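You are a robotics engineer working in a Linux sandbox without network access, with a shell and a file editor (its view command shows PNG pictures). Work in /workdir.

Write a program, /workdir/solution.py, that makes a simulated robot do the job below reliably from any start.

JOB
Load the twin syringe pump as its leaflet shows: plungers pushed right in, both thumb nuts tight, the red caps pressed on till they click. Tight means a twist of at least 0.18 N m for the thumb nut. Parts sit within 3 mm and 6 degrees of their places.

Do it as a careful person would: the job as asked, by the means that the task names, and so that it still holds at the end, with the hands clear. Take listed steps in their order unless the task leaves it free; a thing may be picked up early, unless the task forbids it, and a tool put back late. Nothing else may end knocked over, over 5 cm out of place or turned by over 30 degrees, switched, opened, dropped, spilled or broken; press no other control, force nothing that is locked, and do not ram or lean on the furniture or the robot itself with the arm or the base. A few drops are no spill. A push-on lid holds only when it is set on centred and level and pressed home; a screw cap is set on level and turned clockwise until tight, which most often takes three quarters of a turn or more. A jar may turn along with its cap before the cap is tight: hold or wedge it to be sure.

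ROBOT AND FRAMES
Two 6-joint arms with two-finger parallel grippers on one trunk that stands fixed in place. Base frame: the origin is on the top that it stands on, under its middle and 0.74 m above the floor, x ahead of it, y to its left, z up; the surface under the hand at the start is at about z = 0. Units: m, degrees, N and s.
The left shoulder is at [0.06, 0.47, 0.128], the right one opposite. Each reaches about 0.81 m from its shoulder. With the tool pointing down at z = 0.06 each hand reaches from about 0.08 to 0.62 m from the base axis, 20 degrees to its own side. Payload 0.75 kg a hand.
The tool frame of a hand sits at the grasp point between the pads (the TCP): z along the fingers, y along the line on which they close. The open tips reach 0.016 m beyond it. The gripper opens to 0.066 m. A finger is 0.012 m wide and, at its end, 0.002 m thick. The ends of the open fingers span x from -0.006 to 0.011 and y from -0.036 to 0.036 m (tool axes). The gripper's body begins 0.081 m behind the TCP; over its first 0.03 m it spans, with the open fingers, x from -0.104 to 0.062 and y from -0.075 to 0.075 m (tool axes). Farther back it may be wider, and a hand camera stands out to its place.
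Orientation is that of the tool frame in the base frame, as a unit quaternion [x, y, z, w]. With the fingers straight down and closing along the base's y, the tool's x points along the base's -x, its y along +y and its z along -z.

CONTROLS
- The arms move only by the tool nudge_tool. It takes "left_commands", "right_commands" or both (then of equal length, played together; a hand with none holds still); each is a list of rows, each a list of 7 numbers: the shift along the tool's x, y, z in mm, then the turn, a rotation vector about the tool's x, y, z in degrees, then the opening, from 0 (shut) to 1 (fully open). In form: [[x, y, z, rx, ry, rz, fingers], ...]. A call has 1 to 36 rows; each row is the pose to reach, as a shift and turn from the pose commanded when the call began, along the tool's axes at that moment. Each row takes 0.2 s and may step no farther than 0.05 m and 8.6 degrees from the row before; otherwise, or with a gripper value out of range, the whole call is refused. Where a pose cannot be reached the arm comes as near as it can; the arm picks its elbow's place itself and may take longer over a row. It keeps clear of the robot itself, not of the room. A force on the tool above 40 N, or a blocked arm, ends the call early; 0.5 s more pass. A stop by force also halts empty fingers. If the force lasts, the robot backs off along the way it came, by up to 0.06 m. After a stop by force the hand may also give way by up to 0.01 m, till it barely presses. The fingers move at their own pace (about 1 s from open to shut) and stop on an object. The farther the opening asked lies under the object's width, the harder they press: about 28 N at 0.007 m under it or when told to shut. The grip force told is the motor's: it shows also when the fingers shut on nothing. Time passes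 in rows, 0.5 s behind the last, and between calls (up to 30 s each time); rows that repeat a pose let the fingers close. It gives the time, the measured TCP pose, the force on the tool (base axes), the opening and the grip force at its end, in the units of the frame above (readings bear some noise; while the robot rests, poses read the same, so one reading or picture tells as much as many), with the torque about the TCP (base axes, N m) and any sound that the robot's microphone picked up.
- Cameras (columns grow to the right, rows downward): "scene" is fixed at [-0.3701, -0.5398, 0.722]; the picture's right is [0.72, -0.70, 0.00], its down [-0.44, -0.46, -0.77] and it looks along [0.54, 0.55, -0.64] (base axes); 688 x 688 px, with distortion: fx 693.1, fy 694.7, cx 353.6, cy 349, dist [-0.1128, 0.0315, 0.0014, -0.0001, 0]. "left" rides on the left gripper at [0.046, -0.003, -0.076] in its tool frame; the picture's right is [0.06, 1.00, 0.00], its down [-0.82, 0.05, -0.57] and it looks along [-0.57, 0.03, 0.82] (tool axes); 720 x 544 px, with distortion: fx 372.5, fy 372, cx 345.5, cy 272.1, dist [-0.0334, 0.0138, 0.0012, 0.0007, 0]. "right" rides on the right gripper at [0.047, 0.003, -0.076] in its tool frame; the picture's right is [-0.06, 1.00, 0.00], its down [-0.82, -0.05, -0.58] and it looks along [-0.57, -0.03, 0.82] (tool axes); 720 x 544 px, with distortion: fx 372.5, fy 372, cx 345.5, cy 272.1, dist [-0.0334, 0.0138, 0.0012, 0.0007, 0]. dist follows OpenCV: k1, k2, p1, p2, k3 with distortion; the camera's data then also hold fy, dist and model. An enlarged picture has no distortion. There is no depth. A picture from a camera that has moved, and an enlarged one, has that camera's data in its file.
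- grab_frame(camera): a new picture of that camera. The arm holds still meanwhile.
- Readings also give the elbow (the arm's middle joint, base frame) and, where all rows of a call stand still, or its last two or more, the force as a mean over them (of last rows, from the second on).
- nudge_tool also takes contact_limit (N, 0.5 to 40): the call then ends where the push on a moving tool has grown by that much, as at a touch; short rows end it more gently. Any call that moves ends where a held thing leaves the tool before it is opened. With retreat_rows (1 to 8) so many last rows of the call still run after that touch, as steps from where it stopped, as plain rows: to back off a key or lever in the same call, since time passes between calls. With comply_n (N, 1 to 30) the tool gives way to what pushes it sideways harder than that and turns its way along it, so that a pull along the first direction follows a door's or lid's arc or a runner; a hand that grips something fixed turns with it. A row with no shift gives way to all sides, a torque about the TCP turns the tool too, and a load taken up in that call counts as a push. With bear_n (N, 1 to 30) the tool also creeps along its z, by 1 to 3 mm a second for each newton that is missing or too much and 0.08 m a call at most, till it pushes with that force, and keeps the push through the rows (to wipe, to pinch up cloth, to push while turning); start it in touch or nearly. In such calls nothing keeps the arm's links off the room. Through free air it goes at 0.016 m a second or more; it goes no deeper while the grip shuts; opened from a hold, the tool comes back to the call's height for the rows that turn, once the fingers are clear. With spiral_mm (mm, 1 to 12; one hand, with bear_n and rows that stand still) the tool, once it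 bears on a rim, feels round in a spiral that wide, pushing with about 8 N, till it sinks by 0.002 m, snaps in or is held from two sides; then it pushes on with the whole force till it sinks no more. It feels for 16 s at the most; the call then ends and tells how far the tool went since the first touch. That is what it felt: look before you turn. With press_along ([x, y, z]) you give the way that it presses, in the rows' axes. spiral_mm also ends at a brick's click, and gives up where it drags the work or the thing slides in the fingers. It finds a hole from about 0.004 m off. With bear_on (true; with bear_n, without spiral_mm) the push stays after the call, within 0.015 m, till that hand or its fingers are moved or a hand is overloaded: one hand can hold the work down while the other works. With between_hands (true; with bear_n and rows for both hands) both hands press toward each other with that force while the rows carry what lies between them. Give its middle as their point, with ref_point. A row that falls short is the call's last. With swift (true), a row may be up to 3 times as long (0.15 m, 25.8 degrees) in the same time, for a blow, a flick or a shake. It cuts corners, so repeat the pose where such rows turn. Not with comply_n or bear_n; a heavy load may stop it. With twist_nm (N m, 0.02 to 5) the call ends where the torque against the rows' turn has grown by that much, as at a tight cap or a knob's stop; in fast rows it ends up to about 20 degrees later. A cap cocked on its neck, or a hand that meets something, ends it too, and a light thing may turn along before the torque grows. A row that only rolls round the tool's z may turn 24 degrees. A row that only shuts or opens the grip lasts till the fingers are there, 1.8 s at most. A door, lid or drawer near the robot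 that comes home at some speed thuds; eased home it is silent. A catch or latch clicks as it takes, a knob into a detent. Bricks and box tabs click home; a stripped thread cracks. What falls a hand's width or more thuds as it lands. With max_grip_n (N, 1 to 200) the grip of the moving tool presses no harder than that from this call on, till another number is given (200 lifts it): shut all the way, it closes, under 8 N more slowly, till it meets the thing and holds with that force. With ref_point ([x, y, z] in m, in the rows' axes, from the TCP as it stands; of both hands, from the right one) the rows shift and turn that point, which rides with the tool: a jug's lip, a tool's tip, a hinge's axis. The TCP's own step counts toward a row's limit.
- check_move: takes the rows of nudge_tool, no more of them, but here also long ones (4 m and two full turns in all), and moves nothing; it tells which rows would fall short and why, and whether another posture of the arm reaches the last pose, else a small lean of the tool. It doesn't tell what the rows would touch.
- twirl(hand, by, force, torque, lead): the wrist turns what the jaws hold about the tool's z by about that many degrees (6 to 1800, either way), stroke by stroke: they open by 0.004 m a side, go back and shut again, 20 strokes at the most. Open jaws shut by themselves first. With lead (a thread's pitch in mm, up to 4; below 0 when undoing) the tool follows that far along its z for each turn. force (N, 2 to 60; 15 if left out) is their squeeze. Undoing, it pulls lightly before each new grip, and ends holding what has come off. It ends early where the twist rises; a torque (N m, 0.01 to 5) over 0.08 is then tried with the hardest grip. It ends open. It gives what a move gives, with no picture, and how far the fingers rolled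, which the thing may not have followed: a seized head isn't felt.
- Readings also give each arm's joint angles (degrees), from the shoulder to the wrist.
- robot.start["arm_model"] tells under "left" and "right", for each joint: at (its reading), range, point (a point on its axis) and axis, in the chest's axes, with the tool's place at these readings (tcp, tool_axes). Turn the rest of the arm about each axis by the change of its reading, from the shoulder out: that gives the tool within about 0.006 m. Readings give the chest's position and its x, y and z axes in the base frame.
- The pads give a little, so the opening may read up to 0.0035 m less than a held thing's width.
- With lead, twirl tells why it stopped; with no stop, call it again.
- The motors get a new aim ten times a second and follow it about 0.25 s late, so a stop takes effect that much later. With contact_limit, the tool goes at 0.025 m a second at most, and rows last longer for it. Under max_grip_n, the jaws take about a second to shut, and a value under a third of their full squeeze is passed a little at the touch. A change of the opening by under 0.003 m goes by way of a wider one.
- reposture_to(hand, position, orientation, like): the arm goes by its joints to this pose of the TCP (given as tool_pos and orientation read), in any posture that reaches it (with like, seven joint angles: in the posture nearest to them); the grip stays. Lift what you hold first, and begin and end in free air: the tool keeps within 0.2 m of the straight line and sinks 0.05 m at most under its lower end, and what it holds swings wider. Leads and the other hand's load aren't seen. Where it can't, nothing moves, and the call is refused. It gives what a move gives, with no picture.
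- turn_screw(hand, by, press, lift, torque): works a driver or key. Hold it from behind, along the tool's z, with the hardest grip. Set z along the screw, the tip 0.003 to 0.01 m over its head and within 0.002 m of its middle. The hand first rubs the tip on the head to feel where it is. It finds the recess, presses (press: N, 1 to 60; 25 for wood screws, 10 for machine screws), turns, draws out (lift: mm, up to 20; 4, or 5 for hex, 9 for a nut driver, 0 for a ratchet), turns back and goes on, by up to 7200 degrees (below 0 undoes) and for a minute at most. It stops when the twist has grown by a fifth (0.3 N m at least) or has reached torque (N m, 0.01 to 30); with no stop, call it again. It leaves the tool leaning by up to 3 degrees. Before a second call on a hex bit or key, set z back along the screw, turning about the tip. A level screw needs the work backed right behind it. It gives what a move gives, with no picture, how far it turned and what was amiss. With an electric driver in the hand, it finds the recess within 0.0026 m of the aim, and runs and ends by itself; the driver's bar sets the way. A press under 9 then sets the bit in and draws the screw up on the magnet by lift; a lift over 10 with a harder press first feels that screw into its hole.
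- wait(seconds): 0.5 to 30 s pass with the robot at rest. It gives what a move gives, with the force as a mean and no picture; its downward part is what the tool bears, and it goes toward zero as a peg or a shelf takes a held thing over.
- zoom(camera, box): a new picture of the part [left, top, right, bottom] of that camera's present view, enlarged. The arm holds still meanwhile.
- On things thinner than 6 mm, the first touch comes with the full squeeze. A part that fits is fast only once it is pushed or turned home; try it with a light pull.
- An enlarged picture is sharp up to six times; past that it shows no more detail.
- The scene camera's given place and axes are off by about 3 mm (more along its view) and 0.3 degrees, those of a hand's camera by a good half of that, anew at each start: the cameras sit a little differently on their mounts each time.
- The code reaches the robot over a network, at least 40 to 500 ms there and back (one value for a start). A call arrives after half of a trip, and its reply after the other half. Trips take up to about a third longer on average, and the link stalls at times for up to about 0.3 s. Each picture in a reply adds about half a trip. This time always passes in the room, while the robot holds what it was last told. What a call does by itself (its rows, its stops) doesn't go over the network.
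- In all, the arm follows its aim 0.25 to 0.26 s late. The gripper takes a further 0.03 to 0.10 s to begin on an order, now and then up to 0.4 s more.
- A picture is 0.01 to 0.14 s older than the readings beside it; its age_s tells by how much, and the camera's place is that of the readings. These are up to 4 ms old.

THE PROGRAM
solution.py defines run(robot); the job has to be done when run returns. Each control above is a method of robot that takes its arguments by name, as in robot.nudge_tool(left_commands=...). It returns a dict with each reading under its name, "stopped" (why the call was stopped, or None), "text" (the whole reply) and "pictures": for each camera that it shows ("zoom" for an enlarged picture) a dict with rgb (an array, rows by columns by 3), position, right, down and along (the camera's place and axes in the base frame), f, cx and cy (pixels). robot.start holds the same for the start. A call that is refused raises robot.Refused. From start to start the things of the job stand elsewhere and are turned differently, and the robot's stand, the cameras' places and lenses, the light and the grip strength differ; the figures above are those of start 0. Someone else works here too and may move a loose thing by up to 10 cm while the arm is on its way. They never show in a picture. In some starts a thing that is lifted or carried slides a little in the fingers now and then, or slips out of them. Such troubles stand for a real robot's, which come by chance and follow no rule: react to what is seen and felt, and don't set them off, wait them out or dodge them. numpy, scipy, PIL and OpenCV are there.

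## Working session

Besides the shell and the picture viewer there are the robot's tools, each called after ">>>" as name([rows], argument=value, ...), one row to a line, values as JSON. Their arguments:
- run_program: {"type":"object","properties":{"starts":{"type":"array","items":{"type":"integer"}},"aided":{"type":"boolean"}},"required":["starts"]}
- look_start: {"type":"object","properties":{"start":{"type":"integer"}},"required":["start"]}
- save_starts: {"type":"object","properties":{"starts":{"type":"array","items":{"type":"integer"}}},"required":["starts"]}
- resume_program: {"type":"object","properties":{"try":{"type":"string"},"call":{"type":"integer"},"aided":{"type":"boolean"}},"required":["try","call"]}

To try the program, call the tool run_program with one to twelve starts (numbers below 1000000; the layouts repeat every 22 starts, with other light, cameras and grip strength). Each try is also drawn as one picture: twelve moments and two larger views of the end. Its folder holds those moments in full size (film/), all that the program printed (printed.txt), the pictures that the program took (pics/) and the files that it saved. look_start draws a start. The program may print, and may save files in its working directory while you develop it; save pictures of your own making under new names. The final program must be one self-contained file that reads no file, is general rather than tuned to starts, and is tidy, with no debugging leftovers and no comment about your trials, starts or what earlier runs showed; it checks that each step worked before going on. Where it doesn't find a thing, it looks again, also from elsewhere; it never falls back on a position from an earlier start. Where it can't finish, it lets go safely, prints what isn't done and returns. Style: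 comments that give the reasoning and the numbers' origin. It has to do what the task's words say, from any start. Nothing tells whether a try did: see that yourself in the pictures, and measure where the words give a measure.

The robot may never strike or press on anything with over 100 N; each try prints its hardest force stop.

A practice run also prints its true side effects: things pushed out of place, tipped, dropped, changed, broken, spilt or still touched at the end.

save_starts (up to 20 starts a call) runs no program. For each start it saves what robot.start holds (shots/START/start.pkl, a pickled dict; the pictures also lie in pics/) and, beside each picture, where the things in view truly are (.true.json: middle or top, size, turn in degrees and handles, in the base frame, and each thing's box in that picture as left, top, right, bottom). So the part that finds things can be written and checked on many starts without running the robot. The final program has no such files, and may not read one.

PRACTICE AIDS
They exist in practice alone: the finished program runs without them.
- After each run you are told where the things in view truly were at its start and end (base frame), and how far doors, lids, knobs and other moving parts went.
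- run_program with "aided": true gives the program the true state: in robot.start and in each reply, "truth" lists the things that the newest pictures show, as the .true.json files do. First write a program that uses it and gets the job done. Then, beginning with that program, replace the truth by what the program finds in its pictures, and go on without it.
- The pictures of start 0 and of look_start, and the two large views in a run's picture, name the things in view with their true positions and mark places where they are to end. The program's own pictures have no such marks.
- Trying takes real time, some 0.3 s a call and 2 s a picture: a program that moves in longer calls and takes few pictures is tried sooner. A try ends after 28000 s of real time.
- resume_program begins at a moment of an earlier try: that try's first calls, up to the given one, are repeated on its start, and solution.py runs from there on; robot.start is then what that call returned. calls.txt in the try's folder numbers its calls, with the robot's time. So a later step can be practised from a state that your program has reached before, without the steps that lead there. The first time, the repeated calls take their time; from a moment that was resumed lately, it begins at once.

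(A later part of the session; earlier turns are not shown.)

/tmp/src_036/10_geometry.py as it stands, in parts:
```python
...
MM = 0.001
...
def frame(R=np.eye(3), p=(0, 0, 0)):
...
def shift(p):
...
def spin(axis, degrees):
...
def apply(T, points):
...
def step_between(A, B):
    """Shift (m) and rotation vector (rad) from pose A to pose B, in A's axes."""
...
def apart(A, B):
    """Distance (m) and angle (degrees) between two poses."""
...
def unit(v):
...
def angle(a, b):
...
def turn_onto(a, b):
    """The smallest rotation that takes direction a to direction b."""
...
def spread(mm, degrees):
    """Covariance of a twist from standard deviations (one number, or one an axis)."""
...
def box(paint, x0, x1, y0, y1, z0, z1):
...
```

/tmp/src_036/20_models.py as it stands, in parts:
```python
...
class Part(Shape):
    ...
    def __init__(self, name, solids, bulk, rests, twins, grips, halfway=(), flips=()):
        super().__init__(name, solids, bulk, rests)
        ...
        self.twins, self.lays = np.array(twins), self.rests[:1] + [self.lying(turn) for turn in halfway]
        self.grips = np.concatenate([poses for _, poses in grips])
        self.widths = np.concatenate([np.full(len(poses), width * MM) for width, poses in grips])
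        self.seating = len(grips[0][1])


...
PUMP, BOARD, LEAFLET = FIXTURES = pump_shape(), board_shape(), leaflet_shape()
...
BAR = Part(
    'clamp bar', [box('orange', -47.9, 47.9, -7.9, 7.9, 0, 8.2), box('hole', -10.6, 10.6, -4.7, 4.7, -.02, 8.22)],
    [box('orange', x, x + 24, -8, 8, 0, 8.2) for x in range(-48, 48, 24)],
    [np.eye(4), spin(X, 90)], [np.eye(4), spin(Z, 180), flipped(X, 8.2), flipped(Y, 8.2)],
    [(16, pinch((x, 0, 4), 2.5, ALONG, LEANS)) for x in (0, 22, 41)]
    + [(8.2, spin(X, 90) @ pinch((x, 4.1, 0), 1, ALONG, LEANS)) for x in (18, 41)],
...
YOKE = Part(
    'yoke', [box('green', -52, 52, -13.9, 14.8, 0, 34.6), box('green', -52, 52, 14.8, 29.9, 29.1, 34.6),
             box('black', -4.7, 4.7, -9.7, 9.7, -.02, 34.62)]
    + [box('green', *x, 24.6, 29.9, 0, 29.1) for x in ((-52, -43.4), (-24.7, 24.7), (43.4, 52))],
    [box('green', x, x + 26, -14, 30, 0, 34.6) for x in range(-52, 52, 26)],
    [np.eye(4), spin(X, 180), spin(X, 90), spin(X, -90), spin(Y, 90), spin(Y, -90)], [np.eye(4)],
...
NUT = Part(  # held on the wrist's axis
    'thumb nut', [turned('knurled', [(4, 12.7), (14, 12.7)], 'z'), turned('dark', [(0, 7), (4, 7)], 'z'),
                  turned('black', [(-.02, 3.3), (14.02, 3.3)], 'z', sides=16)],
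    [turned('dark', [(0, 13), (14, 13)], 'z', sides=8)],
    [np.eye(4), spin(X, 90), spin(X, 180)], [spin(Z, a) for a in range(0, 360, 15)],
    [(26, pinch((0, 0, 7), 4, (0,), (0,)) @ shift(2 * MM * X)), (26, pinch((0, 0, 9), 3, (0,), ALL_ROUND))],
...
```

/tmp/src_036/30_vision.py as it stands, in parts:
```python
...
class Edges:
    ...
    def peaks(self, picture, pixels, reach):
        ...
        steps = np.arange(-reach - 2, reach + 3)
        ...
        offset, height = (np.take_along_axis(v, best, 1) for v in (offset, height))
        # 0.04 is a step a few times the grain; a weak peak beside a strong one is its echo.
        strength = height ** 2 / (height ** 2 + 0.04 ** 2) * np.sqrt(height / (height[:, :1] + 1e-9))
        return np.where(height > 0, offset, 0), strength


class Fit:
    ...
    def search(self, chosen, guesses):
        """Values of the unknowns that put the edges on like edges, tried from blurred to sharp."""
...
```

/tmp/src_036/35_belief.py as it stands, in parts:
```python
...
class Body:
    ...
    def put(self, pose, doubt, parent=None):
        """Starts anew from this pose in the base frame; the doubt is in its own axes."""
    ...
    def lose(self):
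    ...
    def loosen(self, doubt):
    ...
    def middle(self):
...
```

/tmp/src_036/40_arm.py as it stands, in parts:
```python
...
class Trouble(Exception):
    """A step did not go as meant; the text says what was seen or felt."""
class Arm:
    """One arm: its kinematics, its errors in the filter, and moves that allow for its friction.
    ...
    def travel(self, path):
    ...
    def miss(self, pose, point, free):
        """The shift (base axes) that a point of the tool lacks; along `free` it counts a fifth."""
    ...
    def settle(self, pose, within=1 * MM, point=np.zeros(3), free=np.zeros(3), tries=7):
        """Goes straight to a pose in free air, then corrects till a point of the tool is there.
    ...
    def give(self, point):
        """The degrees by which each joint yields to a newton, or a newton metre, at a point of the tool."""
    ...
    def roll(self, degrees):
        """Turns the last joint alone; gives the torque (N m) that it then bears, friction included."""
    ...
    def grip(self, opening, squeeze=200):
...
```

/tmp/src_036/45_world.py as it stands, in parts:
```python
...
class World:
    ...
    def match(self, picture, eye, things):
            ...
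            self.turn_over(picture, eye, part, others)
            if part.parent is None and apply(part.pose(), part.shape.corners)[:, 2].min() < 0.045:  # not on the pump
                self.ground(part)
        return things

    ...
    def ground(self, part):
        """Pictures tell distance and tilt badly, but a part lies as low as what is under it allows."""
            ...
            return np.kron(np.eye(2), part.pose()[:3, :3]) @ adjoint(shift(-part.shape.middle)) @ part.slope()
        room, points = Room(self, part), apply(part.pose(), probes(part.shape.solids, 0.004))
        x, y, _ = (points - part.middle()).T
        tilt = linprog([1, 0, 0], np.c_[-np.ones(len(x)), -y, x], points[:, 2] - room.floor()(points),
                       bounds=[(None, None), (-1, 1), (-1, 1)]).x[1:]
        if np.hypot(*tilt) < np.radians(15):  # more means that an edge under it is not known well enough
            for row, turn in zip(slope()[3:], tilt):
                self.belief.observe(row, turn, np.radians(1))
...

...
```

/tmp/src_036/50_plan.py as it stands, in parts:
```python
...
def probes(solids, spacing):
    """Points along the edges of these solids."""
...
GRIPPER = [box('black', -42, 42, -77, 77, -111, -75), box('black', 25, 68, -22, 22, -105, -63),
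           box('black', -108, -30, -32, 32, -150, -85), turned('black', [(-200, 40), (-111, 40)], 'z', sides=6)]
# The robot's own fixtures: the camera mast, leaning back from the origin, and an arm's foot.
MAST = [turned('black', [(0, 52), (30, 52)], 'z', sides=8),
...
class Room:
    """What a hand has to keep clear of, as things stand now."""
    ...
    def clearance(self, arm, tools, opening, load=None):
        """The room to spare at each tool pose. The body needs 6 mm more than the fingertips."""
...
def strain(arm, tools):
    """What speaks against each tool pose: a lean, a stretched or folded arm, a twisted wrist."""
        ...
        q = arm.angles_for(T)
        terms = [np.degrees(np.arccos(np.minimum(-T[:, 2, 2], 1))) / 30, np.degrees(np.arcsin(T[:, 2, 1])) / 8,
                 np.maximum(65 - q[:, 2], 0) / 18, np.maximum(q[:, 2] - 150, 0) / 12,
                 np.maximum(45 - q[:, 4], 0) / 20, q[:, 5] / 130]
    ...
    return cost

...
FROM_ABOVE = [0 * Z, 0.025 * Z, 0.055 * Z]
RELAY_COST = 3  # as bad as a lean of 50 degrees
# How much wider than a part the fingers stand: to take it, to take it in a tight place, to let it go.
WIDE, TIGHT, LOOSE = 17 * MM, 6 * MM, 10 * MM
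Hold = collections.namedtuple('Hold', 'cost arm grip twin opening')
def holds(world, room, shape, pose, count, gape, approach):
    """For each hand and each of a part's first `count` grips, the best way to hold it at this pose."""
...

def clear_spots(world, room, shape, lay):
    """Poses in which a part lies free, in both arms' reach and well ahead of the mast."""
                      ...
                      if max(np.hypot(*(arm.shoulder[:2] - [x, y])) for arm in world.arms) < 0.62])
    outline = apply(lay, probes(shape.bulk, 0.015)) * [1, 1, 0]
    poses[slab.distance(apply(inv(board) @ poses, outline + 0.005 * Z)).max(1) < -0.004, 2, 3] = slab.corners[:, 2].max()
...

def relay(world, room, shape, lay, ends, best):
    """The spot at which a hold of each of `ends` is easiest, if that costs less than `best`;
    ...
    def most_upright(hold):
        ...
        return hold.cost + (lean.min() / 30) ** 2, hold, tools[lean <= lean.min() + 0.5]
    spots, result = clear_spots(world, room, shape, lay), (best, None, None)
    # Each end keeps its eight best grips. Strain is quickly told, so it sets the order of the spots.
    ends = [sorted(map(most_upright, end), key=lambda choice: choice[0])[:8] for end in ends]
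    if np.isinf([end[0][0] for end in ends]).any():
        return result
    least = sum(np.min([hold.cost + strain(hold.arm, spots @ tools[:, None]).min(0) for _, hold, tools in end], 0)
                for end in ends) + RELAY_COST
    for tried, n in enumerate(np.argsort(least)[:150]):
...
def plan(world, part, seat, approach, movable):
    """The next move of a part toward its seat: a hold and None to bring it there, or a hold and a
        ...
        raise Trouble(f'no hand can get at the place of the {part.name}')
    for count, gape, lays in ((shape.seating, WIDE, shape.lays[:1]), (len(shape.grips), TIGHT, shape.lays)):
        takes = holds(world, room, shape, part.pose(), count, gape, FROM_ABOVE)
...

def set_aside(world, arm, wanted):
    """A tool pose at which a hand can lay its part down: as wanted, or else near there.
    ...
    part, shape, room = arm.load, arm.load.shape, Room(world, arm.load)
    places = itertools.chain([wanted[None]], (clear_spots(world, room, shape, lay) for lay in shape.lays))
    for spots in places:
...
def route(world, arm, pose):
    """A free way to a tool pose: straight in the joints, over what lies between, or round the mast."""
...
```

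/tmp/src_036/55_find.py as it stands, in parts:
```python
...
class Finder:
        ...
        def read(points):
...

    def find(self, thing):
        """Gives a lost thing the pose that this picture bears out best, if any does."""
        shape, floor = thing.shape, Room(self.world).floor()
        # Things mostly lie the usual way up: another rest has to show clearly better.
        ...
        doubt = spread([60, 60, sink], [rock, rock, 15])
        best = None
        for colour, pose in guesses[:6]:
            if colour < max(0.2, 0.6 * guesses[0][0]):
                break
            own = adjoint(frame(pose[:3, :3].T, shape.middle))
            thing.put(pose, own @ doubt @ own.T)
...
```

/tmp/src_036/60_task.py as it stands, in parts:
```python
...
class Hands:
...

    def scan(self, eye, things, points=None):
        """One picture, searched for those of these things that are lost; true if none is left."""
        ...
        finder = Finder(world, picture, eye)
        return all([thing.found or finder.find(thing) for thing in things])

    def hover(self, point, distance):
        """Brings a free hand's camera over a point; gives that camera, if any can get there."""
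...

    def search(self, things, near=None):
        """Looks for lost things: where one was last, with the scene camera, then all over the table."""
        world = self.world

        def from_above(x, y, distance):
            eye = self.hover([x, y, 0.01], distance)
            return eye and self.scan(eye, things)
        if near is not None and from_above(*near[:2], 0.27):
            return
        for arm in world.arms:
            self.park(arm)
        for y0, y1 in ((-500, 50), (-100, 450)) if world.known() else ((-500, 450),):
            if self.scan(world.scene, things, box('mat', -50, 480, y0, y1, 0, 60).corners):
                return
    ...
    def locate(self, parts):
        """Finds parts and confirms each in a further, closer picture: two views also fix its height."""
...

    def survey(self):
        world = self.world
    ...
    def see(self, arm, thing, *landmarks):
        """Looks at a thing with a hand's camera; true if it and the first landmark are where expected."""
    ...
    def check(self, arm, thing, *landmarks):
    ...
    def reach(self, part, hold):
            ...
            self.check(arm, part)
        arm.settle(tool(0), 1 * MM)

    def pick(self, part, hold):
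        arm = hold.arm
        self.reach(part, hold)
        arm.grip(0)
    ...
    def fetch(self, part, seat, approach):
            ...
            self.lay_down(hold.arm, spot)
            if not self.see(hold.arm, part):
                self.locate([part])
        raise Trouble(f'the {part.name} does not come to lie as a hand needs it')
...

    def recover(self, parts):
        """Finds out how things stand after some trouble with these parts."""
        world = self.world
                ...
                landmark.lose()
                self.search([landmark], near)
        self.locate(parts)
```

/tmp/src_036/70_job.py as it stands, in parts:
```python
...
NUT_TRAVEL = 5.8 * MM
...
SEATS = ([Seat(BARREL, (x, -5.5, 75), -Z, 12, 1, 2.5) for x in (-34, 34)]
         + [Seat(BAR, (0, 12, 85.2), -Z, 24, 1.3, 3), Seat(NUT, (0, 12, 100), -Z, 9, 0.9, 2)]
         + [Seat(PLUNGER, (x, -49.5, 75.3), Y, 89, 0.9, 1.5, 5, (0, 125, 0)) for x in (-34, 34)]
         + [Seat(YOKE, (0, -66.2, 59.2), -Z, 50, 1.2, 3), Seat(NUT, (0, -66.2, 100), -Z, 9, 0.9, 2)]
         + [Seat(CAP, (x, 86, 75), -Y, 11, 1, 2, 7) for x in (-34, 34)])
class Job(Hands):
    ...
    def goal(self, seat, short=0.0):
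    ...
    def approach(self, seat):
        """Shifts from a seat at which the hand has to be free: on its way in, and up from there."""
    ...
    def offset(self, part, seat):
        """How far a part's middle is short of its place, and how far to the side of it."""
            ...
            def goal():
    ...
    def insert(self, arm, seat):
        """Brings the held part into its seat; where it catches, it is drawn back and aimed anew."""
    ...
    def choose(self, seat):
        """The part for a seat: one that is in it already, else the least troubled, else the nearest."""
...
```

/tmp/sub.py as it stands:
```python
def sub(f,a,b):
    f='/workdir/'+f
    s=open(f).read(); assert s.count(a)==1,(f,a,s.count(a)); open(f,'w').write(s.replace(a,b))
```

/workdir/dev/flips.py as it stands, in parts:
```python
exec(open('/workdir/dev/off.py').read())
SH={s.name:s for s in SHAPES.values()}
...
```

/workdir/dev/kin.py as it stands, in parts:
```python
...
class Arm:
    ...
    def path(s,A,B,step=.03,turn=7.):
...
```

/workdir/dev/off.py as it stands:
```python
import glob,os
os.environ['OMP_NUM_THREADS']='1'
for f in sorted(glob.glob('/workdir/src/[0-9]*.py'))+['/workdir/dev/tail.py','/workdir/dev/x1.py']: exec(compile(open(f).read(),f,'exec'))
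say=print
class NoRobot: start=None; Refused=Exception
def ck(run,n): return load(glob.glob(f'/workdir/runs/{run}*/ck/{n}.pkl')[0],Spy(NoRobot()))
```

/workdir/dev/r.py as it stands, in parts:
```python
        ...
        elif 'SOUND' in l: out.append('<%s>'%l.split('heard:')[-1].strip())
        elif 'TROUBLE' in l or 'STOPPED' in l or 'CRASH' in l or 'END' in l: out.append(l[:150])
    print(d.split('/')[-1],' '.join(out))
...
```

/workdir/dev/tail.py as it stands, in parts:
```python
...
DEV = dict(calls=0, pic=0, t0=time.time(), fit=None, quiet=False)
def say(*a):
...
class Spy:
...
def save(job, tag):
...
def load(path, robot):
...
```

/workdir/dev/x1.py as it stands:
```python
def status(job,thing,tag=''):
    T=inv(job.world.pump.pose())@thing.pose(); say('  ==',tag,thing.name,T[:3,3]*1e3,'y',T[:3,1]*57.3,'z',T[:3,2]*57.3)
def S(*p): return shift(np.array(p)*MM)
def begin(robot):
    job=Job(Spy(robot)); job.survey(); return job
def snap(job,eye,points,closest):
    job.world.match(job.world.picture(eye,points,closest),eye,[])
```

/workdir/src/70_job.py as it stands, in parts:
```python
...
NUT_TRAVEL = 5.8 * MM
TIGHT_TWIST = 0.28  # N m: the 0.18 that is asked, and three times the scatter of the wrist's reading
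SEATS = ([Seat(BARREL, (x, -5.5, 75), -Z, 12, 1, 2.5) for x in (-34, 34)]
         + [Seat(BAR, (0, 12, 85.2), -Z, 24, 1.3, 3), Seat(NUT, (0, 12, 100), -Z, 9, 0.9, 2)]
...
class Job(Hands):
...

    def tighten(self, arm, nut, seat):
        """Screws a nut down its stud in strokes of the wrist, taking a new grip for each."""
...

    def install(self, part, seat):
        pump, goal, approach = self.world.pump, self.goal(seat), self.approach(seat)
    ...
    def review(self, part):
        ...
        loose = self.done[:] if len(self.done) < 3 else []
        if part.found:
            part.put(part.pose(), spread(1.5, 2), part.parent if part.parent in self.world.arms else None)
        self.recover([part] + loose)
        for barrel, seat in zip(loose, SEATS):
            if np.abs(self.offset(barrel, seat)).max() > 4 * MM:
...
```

```bash
cd /workdir && python - <<'E'
import sys; sys.path.insert(0,'dev')
from sub import sub
sub('src/30_vision.py',"""        # 0.04 is a step a few times the grain; a weak peak beside a strong one is its echo.
        strength = height ** 2 / (height ** 2 + 0.04 ** 2) * np.sqrt(height / (height[:, :1] + 1e-9))
""","""        # Grain and texture grow with brightness; a weak peak beside a strong one is its echo.
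        faint = 0.012 + 0.055 * profile[:, reach - 1:reach + 6, 0].mean(1, keepdims=True)
        strength = height ** 2 / (height ** 2 + faint ** 2) * np.sqrt(height / (height[:, :1] + 1e-9))
""")
sub('src/20_models.py',"""        self.grips = np.concatenate([poses for _, poses in grips])
""","""        self.axis = unit(step_between(*twins[:2])[3:]) if len(twins) > 4 else np.zeros(3)  # of a round part
        self.grips = np.concatenate([poses for _, poses in grips])
""")
sub('src/45_world.py',"""            if part.parent is None and apply(part.pose(), part.shape.corners)[:, 2].min() < 0.045:  # not on the pump
                self.ground(part)
""","""            self.ground(part)
""")
sub('src/45_world.py',"""        room, points = Room(self, part), apply(part.pose(), probes(part.shape.solids, 0.004))
""","""        points = apply(part.pose(), probes(part.shape.solids, 0.004))
        if part.parent or points[:, 2].min() > 0.045:  # in a hand, or on the pump
            return
        room, axis = Room(self, part), (part.pose()[:3, :3] @ part.shape.axis)[:2]
""")
sub('src/45_world.py',"""                       bounds=[(None, None), (-1, 1), (-1, 1)]).x[1:]
""","""                       bounds=[(None, None), (-1, 1), (-1, 1)]).x[1:]
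        tilt -= axis * (tilt @ axis)
""")
sub('src/50_plan.py',"""        terms = [np.degrees(np.arccos(np.minimum(-T[:, 2, 2], 1))) / 30, np.degrees(np.arcsin(T[:, 2, 1])) / 8,
""","""        lean = np.degrees(np.arccos(np.minimum(-T[:, 2, 2], 1)))
        terms = [lean / 30, (lean / 35) ** 2, np.degrees(np.arcsin(T[:, 2, 1])) / 8,
""")
sub('src/50_plan.py',"RELAY_COST = 3  # as bad as a lean of 50 degrees","RELAY_COST = 3  # as bad as a lean of 38 degrees")
sub('src/55_find.py','''    def find(self, thing):
        """Gives a lost thing the pose that this picture bears out best, if any does."""
''','''    def find(self, thing, hints=()):
        """Gives a lost thing the pose that this picture bears out best, if any does.

        `hints` are poses that compete with those which the colours suggest.
        """
''')
sub('src/55_find.py',"""        best = None
        for colour, pose in guesses[:6]:
            if colour < max(0.2, 0.6 * guesses[0][0]):
                break
""","""        best, likeliest = None, guesses[0][0] if guesses else 0
        guesses = [guess for guess in guesses[:6] if guess[0] > max(0.2, 0.6 * likeliest)]
        for colour, pose in guesses + [(likeliest, hint) for hint in hints]:
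""")
sub('src/60_task.py','''    def scan(self, eye, things, points=None):''','''    def scan(self, eye, things, points=None, hints=()):''')
sub('src/60_task.py',"thing.found or finder.find(thing) for","thing.found or finder.find(thing, hints) for")
sub('src/60_task.py','''    def search(self, things, near=None):
        """Looks for lost things: where one was last, with the scene camera, then all over the table."""
        world = self.world

        def from_above(x, y, distance):
            eye = self.hover([x, y, 0.01], distance)
            return eye and self.scan(eye, things)
        if near is not None and from_above(*near[:2], 0.27):
            return
''','''    def search(self, things, near=None, hints=()):
        """Looks for lost things: where one was last, with the scene camera, then all over the table."""
        world = self.world

        def from_above(x, y, distance):
            eye = self.hover([x, y, 0.01], distance)
            return eye and self.scan(eye, things, hints=hints)
        if near is not None and from_above(*near[:2], 0.27):
            return
''')
sub('src/60_task.py',"if self.scan(world.scene, things, box('mat', -50, 480, y0, y1, 0, 60).corners):","if self.scan(world.scene, things, box('mat', -50, 480, y0, y1, 0, 60).corners, hints):")
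sub('src/60_task.py','''    def survey(self):''','''    def relocate(self, part, *hints):
        """Finds a part afresh. Moved along its length, it would still half fit where it was."""
        if part.found:
            near, hints = part.middle(), (part.pose(), *hints)
            part.lose()
            self.search([part], near, hints)
        self.locate([part])

    def survey(self):''')
sub('src/60_task.py',"""            if not self.see(hold.arm, part):
                self.locate([part])""","""            if not self.see(hold.arm, part):
                self.relocate(part)""")
sub('src/60_task.py',"""        arm.settle(tool(0), 1 * MM)

""","""        arm.settle(tool(0), 1 * MM)
        if apart(arm.pose(), tool(0))[0] > 3.5 * MM:
            raise Trouble(f'the fingers do not get round the {part.name}')

""")
sub('src/60_task.py','''    def recover(self, parts):
        """Finds out how things stand after some trouble with these parts."""''','''    def recover(self):
        """Clears the hands after some trouble, and makes sure of the pump and the board."""''')
sub('src/60_task.py',"""                self.search([landmark], near)
        self.locate(parts)""","""                self.search([landmark], near)""")
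sub('src/70_job.py',"""        if part.found:
            part.put(part.pose(), spread(1.5, 2), part.parent if part.parent in self.world.arms else None)
        self.recover([part] + loose)
""","""        self.recover()
        self.relocate(part, self.goal(SEATS[len(self.done)]))  # it may have dropped into its seat
        if loose:
            self.locate(loose)
""")
s=open('src/70_job.py').read()
a=s.index('    def tighten'); b=s.index('    def install')
s=s[:a]+'''    def stroke(self, arm, stride, friction):
        """Turns a gripped nut till the wrist's range ends, the nut is tight or the pads slip round it.
        Gives the highest twist that three readings in a row bear out."""
        twists, borne_out, step, anchor = [0, 0], 0, 5, arm.pose()
        while arm.angles[5] < 150 and borne_out < TIGHT_TWIST:
            twists.append(arm.roll(min(step, 156 - arm.angles[5])) - friction)
            borne_out, level = max(borne_out, np.mean(twists[-3:])), max(twists[-2:])
            if level < 0.1:
                step, anchor = stride, arm.pose()
            else:
                step = np.clip((TIGHT_TWIST - level) / 0.012, 2, 15)
            if apart(anchor, arm.pose())[0] > 2 * MM or arm.opening < arm.width - 4 * MM:  # slipping pads walk off
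                break
        say(friction, np.round(twists, 2).tolist())
        return borne_out

    def tighten(self, arm, nut, seat):
        """Screws a nut down its stud in strokes of the wrist, taking a new grip for each."""
        running, reached = [], [0, 0]
        for _ in range(14):
            arm.roll(-158 - arm.angles[5])
            running += [arm.roll(3) for _ in range(1 if running else 3)]
            nut.loosen(spread([0.1, 0.1, 1], 0.1))
            self.check(arm, nut, self.world.pump)
            height, tool = self.offset(nut, seat)[0], arm.pose()
            say('stroke', height * 1e3, self.offset(nut, seat)[1] * 1e3)
            upright = frame(turn_onto(tool[:3, 2], -Z) @ tool[:3, :3], self.goal(seat, height + 0.02)[:3, 3])
            if np.linalg.norm(arm.miss(upright, 0.012 * Z, Z)) > 6 * MM:
                raise Trouble('the fingers have slid off the thumb nut')
            arm.settle(upright, 1 * MM, 0.012 * Z, Z)
            arm.grip(0)
            # At the end the twist can rise by 0.3 N m in 18 degrees, so the last two turns go in short steps.
            stride = 156 if height > 2.3 * MM - NUT_TRAVEL and max(reached) < 0.1 else 15
            reached = sorted([*reached, self.stroke(arm, stride, np.mean(running))])
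            arm.grip(arm.width + LOOSE)
            if reached[-1] >= TIGHT_TWIST or reached[-2] >= SLIP_TWIST:
                return
        raise Trouble('the thumb nut does not get tight')

'''+s[b:]
s=s.replace("""TIGHT_TWIST = 0.28  # N m: the 0.18 that is asked, and three times the scatter of the wrist's reading
""","""# N m: the 0.18 that is asked, a fifth more for the wrist's gears, and three times a mean reading's
# scatter. A weak grip slips before that; then two strokes that reach the first two terms will do.
TIGHT_TWIST, SLIP_TWIST = 0.27, 0.22
""")
open('src/70_job.py','w').write(s)
E
cat > dev/x5.py <<'E'
# drop test: the fingers are opened at a random row of a loaded move; a seat that keeps failing is skipped
import random
_run=run; _step=Job.step; _follow=Arm.follow; _go=Hands.go
DROPS=3
def go_(s,arm,pose):
    k=len(s.done)
    if arm.load and k in DEV['plan'] and random.random()<.65:
        DEV['plan'].remove(k); path=route(s.world,arm,pose); cut=random.randrange(1,len(path)+1)
        arm.travel(path[:cut]); say('DROP',arm.load.name,'row',cut,'of',len(path),'at',arm.load.middle()*1e3)
        arm.grip(arm.width+.008); arm.grip(0)
        raise Trouble('test drop')
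    _go(s,arm,pose)
Hands.go=go_
def truth(tag,name):
    r=DEV['robot'].grab_frame(camera='scene'); key={'barrel':'barrel','cap':'tip cap','yoke':'yoke'}.get(name,name)
    say('TRUTH',tag,[(np.round(np.array(t['centre'])*1e3).tolist(),t.get('yaw'),t.get('tilt')) for t in r.get('truth',[]) if key in t['name']])
_relocate=Hands.relocate
def relocate_(s,part,*h):
    truth('before',part.name); _relocate(s,part,*h); T=part.pose(); say('RELOCATED',part.name,part.middle()*1e3,'up in its axes',T[2,:3]*100)
Hands.relocate=relocate_
def step_(s):
    k=len(s.done); DEV['tries'][k]+=1
    if DEV['tries'][k]>5:
        say('SKIP seat',k)
        part=s.troubled or s.choose(SEATS[k]); s.recover(); s.done.append(part); s.troubled=None; return
    save(s,'seat %d %s'%(k,SEATS[k].shape.name)); _step(s)
Job.step=step_
def run(robot):
    random.seed(str(robot.start['left_tool_pos'])+SEED)
    DEV['plan']=random.sample(range(10),DROPS); DEV['tries']=collections.Counter(); DEV['robot']=Spy(robot); say('DROPS AT',DEV['plan'],os.getcwd())
    try: _run(DEV['robot'])
    except Exception:
        import traceback; say('CRASH',traceback.format_exc()); raise
    say('END')
SEED='a'
E
sed -i "s/elif 'TROUBLE' in l or/elif ' DROP ' in l or 'SKIP' in l or 'TRUTH' in l or 'RELOCATED' in l or 'TROUBLE' in l or/" dev/r.py
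./build.sh dev/x1.py dev/x5.py && python /tmp/t.py; cat shots/1/pics/*scene*.true.json 2>/dev/null | head -c 900
```

```text
plan clamp bar cost 4.9 right grip 4 gape 0.017 lay [0] [295. -40.   0.]
4.3s
plan thumb nut cost 3.3 right grip 0 gape 0.017 lay [0] [310.  -0.   0.]
0.8s
plan plunger cost 1.4 right grip 2 gape 0.017 lay [0] False
0.5s
plan yoke cost 1.2 right grip 15 gape 0.017 lay [0] False
0.3s
plan thumb nut cost 0.9 right grip 0 gape 0.017 lay [0] False
0.3s
plan cap cost 4.1 right grip 5 gape 0.017 lay [0] [310. -11.   6.]
2.7s
None 0.5845074653625488
plan clamp bar cost 4.6 right grip 5 gape 0.017 lay [0] [310.  -0.   0.]
   rest 0 True 4.4s
   rest 1 False 16.6s
plan thumb nut cost 3.3 right grip 0 gape 0.017 lay [0] [310.  -0.   0.]
   rest 0 True 0.9s
plan thumb nut cost 5.0 right grip 17 gape 0.006 lay [1] [322.5  -4.3   9.2]
   rest 1 True 0.9s
plan thumb nut cost 11.2 right grip 22 gape 0.006 lay [2] [268.4  -6.   15.2]
   rest 2 True 2.7s
plan yoke cost 1.1 right grip 6 gape 0.017 lay [0] False
   rest 0 True 0.2s
plan yoke cost 19.7 right grip 96 gape 0.006 lay [1] [303.  -37.3  52. ]
   rest 1 True 3.3s
plan yoke cost 19.3 right grip 288 gape 0.006 lay [1] [312.3 -92.   52. ]
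   rest 2 True 3.1s
plan yoke cost 19.0 right grip 276 gape 0.006 lay [1] [ 277.7 -108.    52. ]
   rest 3 True 3.1s
plan yoke cost 11.0 right grip 9 gape 0.017 lay [0] False
   rest 4 True 1.6s
plan yoke cost 3.0 right grip 76 gape 0.006 lay [2] [325.6  -9.   52. ]
   rest 5 True 7.8s
plan cap cost 3.9 right grip 5 gape 0.017 lay [0] [310. -11.   6.]
   rest 0 True 2.1s
plan cap cost 21.3 right grip 2 gape 0.017 lay [0] [ 150.5 -129.5   15.7]
   rest 1 True 16.1s
plan cap cost 20.4 right grip 41 gape 0.006 lay [0] [111.  -60.   15.7]
   rest 2 True 36.3s
{"time_s": 0.0, "things": [{"name": "syringe pump", "centre": [0.18, 0.12, 0.056], "size": [0.25, 0.125, 0.112], "yaw": -90.0, "tilt": 0, "foot_top_z": [0.0, 0.113], "box": [217, 334, 333, 395]}, {"name": "syringe barrel", "centre": [0.08, -0.114, 0.029], "size": [0.03, 0.03, 0.099], "yaw": -96.0, "tilt": 90, "foot_top_z": [0.014, 0.044], "box": [357, 404, 403, 418]}, {"name": "plunger", "centre": [0.185, -0.117, 0.029], "size": [0.022, 0.022, 0.125], "yaw": -102.0, "tilt": 90, "foot_top_z": [0.018, 0.04], "box": [354, 360, 410, 370]}, {"name": "syringe barrel", "centre": [0.13, -0.114, 0.029], "size": [0.03, 0.03, 0.099], "yaw": -94.0, "tilt": 90, "foot_top_z": [0.014, 0.044], "box": [358, 382, 403, 396]}, {"name": "plunger", "centre": [0.235, -0.117, 0.029], "size": [0.022, 0.022, 0.125], "yaw": -87.0, "tilt": 90, "foot_top_z": [0.018, 0.04], "box": [354, 338, 409, 348]}, {"name": "cla
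```

```bash
cd /workdir && cat > /tmp/t2.py <<'E'
exec(open('/workdir/dev/off.py').read())
job=ck('033_start1',117); w=job.world; seat=SEATS[2]; p=job.choose(seat); shape=BAR
p.put(S(200,-300,9.7)@spin(Z,30)@BAR.rests[1],spread(1,1)); room=Room(w,p)
takes=holds(w,room,shape,p.pose(),len(shape.grips),TIGHT,FROM_ABOVE); print([(round(t.cost,1),t.arm.name,t.grip) for t in sorted(takes,key=lambda t:t.cost)][:8])
t=min(takes,key=lambda t:t.cost)
for lay in shape.lays:
    tools=shape.twins@shape.grips[t.grip]; spots=clear_spots(w,room,shape,lay); print(len(spots))
    for tool in tools:
        T=spots@tool; c=strain(t.arm,T); k=c.argmin(); print('  lean %.0f roll %.0f'%(np.degrees(np.arccos(-T[0,2,2])),np.degrees(np.arcsin(T[0,2,1]))),'strain %.1f'%c.min(),'body %.0f'%(apply(lay@tool,probes(GRIPPER,1))[:,2].min()*1e3), room.clearance(t.arm,T[np.argsort(c)[:12]],shape.widths[t.grip]+LOOSE)*1e3 if np.isfinite(c.min()) else '')
E
python /tmp/t2.py
```

```text
[(np.float64(0.0), 'right', np.int64(93)), (np.float64(0.0), 'right', np.int64(71)), (np.float64(0.0), 'right', np.int64(82)), (np.float64(0.0), 'right', np.int64(104)), (np.float64(0.1), 'right', np.int64(92)), (np.float64(0.1), 'right', np.int64(70)), (np.float64(0.1), 'right', np.int64(81)), (np.float64(0.1), 'right', np.int64(103))]
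168
  lean 90 roll 90 strain inf body -73 
  lean 90 roll 90 strain inf body -73 
  lean 90 roll -90 strain inf body -73 
  lean 90 roll -90 strain inf body -73 
164
  lean 140 roll 40 strain inf body -178 
  lean 40 roll 40 strain 28.5 body 28 [-75.5 -75.3 -75.3 -75.2 -53.6 -30.6 -20.  -24.2 -75.2 -53.6  -8.3 -16.1]
  lean 40 roll -40 strain 28.5 body 28 [-30. -30. -30. -30. -30. -31. -30. -30. -30. -30. -30. -30.]
  lean 140 roll -40 strain inf body -178 
164
  lean 40 roll 40 strain 28.5 body 28 [-75.5 -75.3 -75.3 -75.2 -53.6 -30.6 -20.  -24.2 -75.2 -53.6  -8.3 -16.1]
  lean 140 roll 40 strain inf body -178 
  lean 140 roll -40 strain inf body -178 
  lean 40 roll -40 strain 28.5 body 28 [-30. -30. -30. -30. -30. -31. -30. -30. -30. -30. -30. -30.]
```

```bash
cd /workdir && python - <<'E'
import sys; sys.path.insert(0,'dev')
from sub import sub
s=open('src/50_plan.py').read()
a=s.index('def clear_spots'); b=s.index('    outline = apply(lay, probes')
s=s[:a]+'''def clear_spots(world, room, shape, lay, arms):
    """Poses in which a part lies free, in reach of these arms and well ahead of the mast."""
    board, slab, usual = world.board.pose(), BOARD.solids[0], lay is shape.lays[0]
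    grid = np.mgrid[0.1:0.4:0.015 if len(arms) > 1 else 0.03, -0.42:0.43:0.02].reshape(2, -1).T
    grid = grid[np.all([np.hypot(*(grid - arm.shoulder[:2]).T) < 0.62 for arm in arms], 0)]
    poses = np.array([shift([*place, 0]) @ spin(Z, yaw) for place in grid
                      for yaw in range(0, 360, 360 if shape is NUT and usual else 30)])
'''+s[b:]
s=s.replace("""    spots, result = clear_spots(world, room, shape, lay), (best, None, None)
    # Each end keeps its eight best grips. Strain is quickly told, so it sets the order of the spots.
    ends = [sorted(map(most_upright, end), key=lambda choice: choice[0])[:8] for end in ends]
    if np.isinf([end[0][0] for end in ends]).any():
        return result
""","""    # Each end keeps its eight best grips. Strain is quickly told, so it sets the order of the spots.
    ends, result = [sorted(map(most_upright, end), key=lambda choice: choice[0])[:8] for end in ends], (best, None, None)
    if sum(end[0][0] for end in ends) + RELAY_COST >= best:
        return result
    spots = clear_spots(world, room, shape, lay, {end[0][1].arm for end in ends})
""")
a=s.index("    for count, gape, lays in ((shape.seating"); b=s.index('def set_aside')
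s=s[:a]+'''    best = np.inf, None, None
    for count, gape, lays, extra in ((shape.seating, WIDE, shape.lays[:1], 0), (len(shape.grips), TIGHT, shape.lays, 4)):
        if best[0] < extra + RELAY_COST:
            break
        takes = [take._replace(cost=take.cost + extra) for take in holds(world, room, shape, part.pose(), count, gape, FROM_ABOVE)]
        choices = [(take.cost + give.cost, None, take) for take in takes for give in gives if take[1:3] == give[1:3]]
        best = min([best] + choices, key=lambda choice: choice[0])
        for lay in lays if takes and movable else ():
            # Laid halfway, the part needs a further move; laid as it lies now, it hardly gains.
            further = 0 if lay is lays[0] else 8 if angle(lay[2, :3], part.pose()[2, :3]) > 20 else 30
            cost, spot, take = relay(world, room, shape, lay, [takes] if further else [takes, gives], best[0] - further)
            if take:
                best = cost + further, spot, take
    if best[2]: say('plan', part.name, 'cost %.1f' % best[0], best[2].arm.name, 'grip', best[2].grip, 'gape %.0f' % ((best[2].opening - shape.widths[best[2].grip]) * 1e3), best[1] is not None and np.r_[best[1][:3, 3] * 1e3, best[1][2, :3]])
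    return best[2], best[1]


'''+s[b:]
s=s.replace("(clear_spots(world, room, shape, lay) for lay in shape.lays))","(clear_spots(world, room, shape, lay, [arm]) for lay in shape.lays))")
open('src/50_plan.py','w').write(s)
E
python /tmp/t.py
```

```text
plan clamp bar cost 4.9 right grip 4 gape 17 [295. -40.   0.   0.   0.   1.]
3.9s
plan thumb nut cost 3.3 right grip 0 gape 17 [310.   0.   0.   0.   0.   1.]
0.9s
plan plunger cost 1.4 right grip 2 gape 17 False
0.5s
plan yoke cost 1.2 right grip 15 gape 17 False
0.4s
plan thumb nut cost 0.9 right grip 0 gape 17 False
0.3s
plan cap cost 4.1 right grip 5 gape 17 [310. -11.   6.   0.   0.   1.]
2.6s
None 0.7082109451293945
plan clamp bar cost 4.6 right grip 5 gape 17 [310.   0.   0.   0.   0.   1.]
   rest 0 True 4.0s
plan clamp bar cost 44.0 right grip 93 gape 6 [ 400.  -243.1    6.1    0.     0.8    0.6]
   rest 1 True 4.1s
plan thumb nut cost 3.3 right grip 0 gape 17 [310.   0.   0.   0.   0.   1.]
   rest 0 True 0.7s
plan thumb nut cost 17.0 right grip 17 gape 6 [307.5 -44.3   9.2   0.    0.7   0.7]
   rest 1 True 0.9s
plan thumb nut cost 23.1 right grip 22 gape 6 [303.1 -80.   15.2   0.    1.   -0.2]
   rest 2 True 2.7s
plan yoke cost 1.1 right grip 6 gape 17 False
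   rest 0 True 0.4s
plan yoke cost 26.7 right grip 115 gape 6 [292.7 -72.   52.    1.    0.    0. ]
   rest 1 True 4.6s
plan yoke cost 26.5 right grip 307 gape 6 [318.  -62.7  52.    1.    0.    0. ]
   rest 2 True 4.4s
plan yoke cost 26.6 right grip 319 gape 6 [311.7  61.   52.    1.    0.    0. ]
   rest 3 True 5.0s
plan yoke cost 11.0 right grip 9 gape 17 False
   rest 4 True 2.9s
plan yoke cost 37.0 right grip 76 gape 6 [325.6  -9.   52.    1.    0.    0. ]
   rest 5 True 4.5s
plan cap cost 3.9 right grip 5 gape 17 [310. -11.   6.   0.   0.   1.]
   rest 0 True 2.5s
plan cap cost 17.1 right grip 73 gape 6 [314.2  47.3   4.6   0.    0.6   0.8]
   rest 1 True 29.4s
plan cap cost 17.1 right grip 34 gape 6 [305.8  32.7  18.7   0.   -0.6   0.8]
   rest 2 True 38.9s
```

```bash
cd /workdir && cat > /tmp/t2.py <<'E'
exec(open('/workdir/dev/off.py').read())
job=ck('033_start1',117); w=job.world; seat=SEATS[6]; p=job.choose(seat); shape=YOKE
for r in (4,5):
  for place,yaw in (((200,-300,9.7),30),((325,-9,0),0),((325,-9,0),90),((320,-60,0),200)):
    p.put(S(*place)@spin(Z,yaw)@YOKE.rests[r],spread(1,1)); print(r,place,yaw,end=' '); plan(w,p,job.goal(seat),job.approach(seat),True)
room=Room(w,p); p.put(S(200,-300,9.7)@spin(Z,30)@YOKE.rests[5],spread(1,1))
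takes=holds(w,room,shape,p.pose(),len(shape.grips),TIGHT,FROM_ABOVE); lay=shape.lays[0]
for t in takes:
    tool=lay@shape.grips[t.grip]; lean=np.degrees(np.arccos(-tool[2,2]))
    if lean<64: print(t.arm.name,t.grip,'%.1f'%t.cost,'lean %.0f'%lean,'x',tool[:3,3]*1e3,'body %.0f'%(apply(tool,probes(GRIPPER,1))[:,2].min()*1e3))
E
python /tmp/t2.py
```

```text
4 (200, -300, 9.7) 30 plan yoke cost 11.0 right grip 9 gape 17 False
4 (325, -9, 0) 0 plan yoke cost 37.1 right grip 340 gape 6 [291.  -18.3  52.   -1.    0.    0. ]
4 (325, -9, 0) 90 plan yoke cost 18.1 left grip 55 gape 6 [374.  413.1   0.    0.    0.    1. ]
4 (320, -60, 0) 200 plan yoke cost 12.0 right grip 10 gape 17 False
5 (200, -300, 9.7) 30 plan yoke cost 37.0 right grip 76 gape 6 [325.6  -9.   52.    1.    0.    0. ]
5 (325, -9, 0) 0 plan yoke cost 17.9 left grip 127 gape 6 [216.  373.1   0.    0.    0.    1. ]
5 (325, -9, 0) 90 plan yoke cost 24.5 right grip 176 gape 6 [ 112.5 -117.2   23.8   -0.    -0.     1. ]
5 (320, -60, 0) 200 plan yoke cost 37.1 right grip 160 gape 6 [294.4 -51.   52.    1.    0.    0. ]
right 0 5.3 lean 50 x [13.4  0.  27.6] body -0
right 30 3.9 lean 60 x [-29.9   0.   23.4] body -28
right 78 2.8 lean 60 x [-2.9  0.  23.4] body -28
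right 126 1.9 lean 60 x [33.1  0.  23.4] body -28
right 127 6.8 lean 45 x [30.4  0.  26.6] body 10
right 158 3.6 lean 60 x [31.1 -0.  26.9] body -0
right 174 1.7 lean 60 x [60.1  0.  23.4] body -28
right 175 6.0 lean 45 x [57.4  0.  26.6] body 10
right 206 2.9 lean 60 x [58.1 -0.  26.9] body -0
```

```bash
cd /workdir && python - <<'E'
s=open('src/50_plan.py').read()
a=s.index('def relay('); b=s.index('    if sum(end[0][0] for end in ends)')
s=s[:a]+'''def most_upright(shape, lay, hold):
    """The tool poses of a hold that lean least as the part is laid in this way, and what that costs."""
    tools = shape.twins @ shape.grips[hold.grip]
    lean = np.degrees(np.arccos(np.clip(-(lay @ tools)[:, 2, 2], -1, 1)))
    lean[apply(lay @ tools, GRIPPER_CORNERS)[..., 2].min(1) < 6 * MM] = np.inf  # it would touch the table
    return hold.cost + (lean.min() / 30) ** 2, hold, tools[lean <= lean.min() + 0.5]


def relay(world, room, shape, lay, ends, best):
    """The spot at which a hold of each of `ends` is easiest, if that costs less than `best`;
    gives the cost, the spot and the hold of the first end."""
    # Each end keeps its eight best grips. Strain is quickly told, so it sets the order of the spots.
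    ends = [sorted((most_upright(shape, lay, hold) for hold in end), key=lambda choice: choice[0])[:8] for end in ends]
    result = best, None, None
'''+s[b:]
s=s.replace("""# The robot's own fixtures""","""GRIPPER_CORNERS = np.concatenate([solid.corners for solid in GRIPPER])
# The robot's own fixtures""")
s=s.replace("""            # Laid halfway, the part needs a further move; laid as it lies now, it hardly gains.
            further = 0 if lay is lays[0] else 8 if angle(lay[2, :3], part.pose()[2, :3]) > 20 else 30
            cost, spot, take = relay(world, room, shape, lay, [takes] if further else [takes, gives], best[0] - further)
            if take:
                best = cost + further, spot, take
""","""            # Laid halfway, the part needs a further move: if it stays so, by a hold that can lay it flat.
            ends, further = ([takes, gives], 0) if lay is lays[0] else ([takes], 12)
            if further and any(np.allclose(lay, rest) for rest in shape.rests):
                anyhow = [Hold(0, arm, grip, None, None) for arm in world.arms for grip in range(count)]
                ends.append([hold._replace(cost=most_upright(shape, lays[0], hold)[0]) for hold in anyhow])
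            cost, spot, take = relay(world, room, shape, lay, ends, best[0] - further)
            if take:
                best = cost + further, spot, take
""")
open('src/50_plan.py','w').write(s)
E
cat > /tmp/t2.py <<'E'
exec(open('/workdir/dev/off.py').read())
job=ck('033_start1',117); w=job.world
for k,rests,places in ((6,(1,2,3,4,5),(((200,-300,9.7),30),((325,-9,0),0))),(3,(1,2),(((200,-300,9.7),30),((300,40,0),0),((100,-35,0),90))),(8,(1,),(((300,40,0),0),)),(2,(1,),(((300,40,0),80),))):
  seat=SEATS[k]; p=job.choose(seat); old=p.pose(); shape=p.shape
  for r in rests:
    for place,yaw in places:
      p.put(S(*place)@spin(Z,yaw)@shape.rests[r],spread(1,1)); print('---',p.name,r,place,yaw); t=time.time()
      for n in range(5):
        h,spot=plan(w,p,job.goal(seat),job.approach(seat),True)
        if h is None: print('NO PLAN')
        if spot is None: break
        rest=min(shape.rests,key=lambda q:min(angle((spot@tw)[2,:3],q[2,:3]) for tw in shape.twins))
        tw=min(shape.twins,key=lambda tw:angle((spot@tw)[2,:3],rest[2,:3])); T=spot@tw
        R=turn_onto(T[:3,:3]@rest[2,:3],Z)@T[:3,:3]; c=apply(T,shape.middle); T=frame(R,c-R@shape.middle); T[2,3]+=apply(spot,shape.corners)[:,2].min()-apply(T,shape.corners)[:,2].min()
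        p.put(T,spread(1,1))
      print('   %.0fs'%(time.time()-t))
  p.put(old,spread(1,1))
E
python /tmp/t2.py | cut -c1-120
```

```text
--- yoke 1 (200, -300, 9.7) 30
plan yoke cost 40.1 right grip 115 gape 6 [287.   42.7  52.    1.    0.    0. ]
plan yoke cost 16.7 left grip 0 gape 6 False
   11s
--- yoke 1 (325, -9, 0) 0
NO PLAN
   2s
--- yoke 2 (200, -300, 9.7) 30
plan yoke cost 38.4 right grip 307 gape 6 [318.  -62.7  52.    1.    0.    0. ]
plan yoke cost 18.1 right grip 1 gape 17 [287.  20.   0.   0.   0.   1.]
plan yoke cost 1.1 left grip 4 gape 17 False
   15s
--- yoke 2 (325, -9, 0) 0
NO PLAN
   2s
--- yoke 3 (200, -300, 9.7) 30
plan yoke cost 37.5 right grip 271 gape 6 [302.  -97.3  52.    1.    0.    0. ]
plan yoke cost 11.1 left grip 0 gape 17 False
   12s
--- yoke 3 (325, -9, 0) 0
NO PLAN
   2s
--- yoke 4 (200, -300, 9.7) 30
plan yoke cost 11.0 right grip 9 gape 17 False
   2s
--- yoke 4 (325, -9, 0) 0
plan yoke cost 26.9 right grip 340 gape 6 [279.4  11.   52.   -1.    0.    0. ]
plan yoke cost 26.5 left grip 136 gape 6 [302.  157.3  52.   -1.    0.    0. ]
plan yoke cost 11.6 left grip 10 gape 17 False
   9s
--- yoke 5 (200, -300, 9.7) 30
plan yoke cost 26.8 right grip 76 gape 6 [299.    1.7  52.    1.    0.    0. ]
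plan yoke cost 11.5 left grip 0 gape 17 False
   8s
--- yoke 5 (325, -9, 0) 0
plan yoke cost 17.9 left grip 127 gape 6 [216.  373.1   0.    0.    0.    1. ]
plan yoke cost 0.3 left grip 5 gape 17 False
   3s
--- thumb nut 1 (200, -300, 9.7) 30
plan thumb nut cost 19.4 right grip 7 gape 6 [313.4 -34.   15.2   0.    1.   -0.2]
plan thumb nut cost 19.1 right grip 7 gape 6 [313.4 -34.   15.2   0.    1.   -0.2]
plan thumb nut cost 19.1 right grip 7 gape 6 [313.4 -34.   15.2   0.    1.   -0.2]
plan thumb nut cost 19.1 right grip 7 gape 6 [313.4 -34.   15.2   0.    1.   -0.2]
plan thumb nut cost 19.1 right grip 7 gape 6 [313.4 -34.   15.2   0.    1.   -0.2]
   7s
--- thumb nut 1 (300, 40, 0) 0
plan thumb nut cost 19.2 left grip 19 gape 6 [184.  403.4  15.2   0.    1.   -0.2]
plan thumb nut cost 18.6 left grip 16 gape 6 [400. 320.   0.   0.   0.   1.]
plan thumb nut cost 0.1 left grip 0 gape 17 False
   5s
--- thumb nut 1 (100, -35, 0) 90
plan thumb nut cost 23.9 right grip 19 gape 6 [ 186.6 -246.    24.9    0.     1.    -0.2]
plan thumb nut cost 19.1 right grip 19 gape 6 [ 186.6 -246.    24.9    0.     1.    -0.2]
plan thumb nut cost 19.1 right grip 19 gape 6 [ 186.6 -246.    24.9    0.     1.    -0.2]
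plan thumb nut cost 19.1 right grip 19 gape 6 [ 186.6 -246.    24.9    0.     1.    -0.2]
plan thumb nut cost 19.1 right grip 19 gape 6 [ 186.6 -246.    24.9    0.     1.    -0.2]
   8s
--- thumb nut 2 (200, -300, 9.7) 30
plan thumb nut cost 27.1 right grip 22 gape 6 [303.1 -80.   15.2   0.    1.   -0.2]
plan thumb nut cost 19.6 right grip 20 gape 6 [ 186.6 -246.    24.9    0.     1.    -0.2]
plan thumb nut cost 19.1 right grip 19 gape 6 [ 186.6 -246.    24.9    0.     1.    -0.2]
plan thumb nut cost 19.1 right grip 19 gape 6 [ 186.6 -246.    24.9    0.     1.    -0.2]
plan thumb nut cost 19.1 right grip 19 gape 6 [ 186.6 -246.    24.9    0.     1.    -0.2]
   8s
--- thumb nut 2 (300, 40, 0) 0
NO PLAN
   1s
--- thumb nut 2 (100, -35, 0) 90
NO PLAN
   1s
--- cap 1 (300, 40, 0) 0
plan cap cost 21.4 right grip 52 gape 6 [ 125.8 -347.3   14.3    0.     0.6    0.8]
plan cap cost 3.8 right grip 5 gape 17 [310. -11.   6.   0.   0.   1.]
plan cap cost 0.2 left grip 16 gape 17 False
   7s
--- clamp bar 1 (300, 40, 0) 80
plan clamp bar cost 48.0 right grip 104 gape 6 [ 400.  -243.1    6.1    0.     0.8    0.6]
plan clamp bar cost 49.9 right grip 92 gape 6 [ 398.4 -282.7    6.1    0.     0.8    0.6]
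plan clamp bar cost 48.4 right grip 92 gape 6 [ 398.4 -282.7    6.1    0.     0.8    0.6]
plan clamp bar cost 48.4 right grip 92 gape 6 [ 398.4 -282.7    6.1    0.     0.8    0.6]
plan clamp bar cost 48.4 right grip 92 gape 6 [ 398.4 -282.7    6.1    0.     0.8    0.6]
   18s
```

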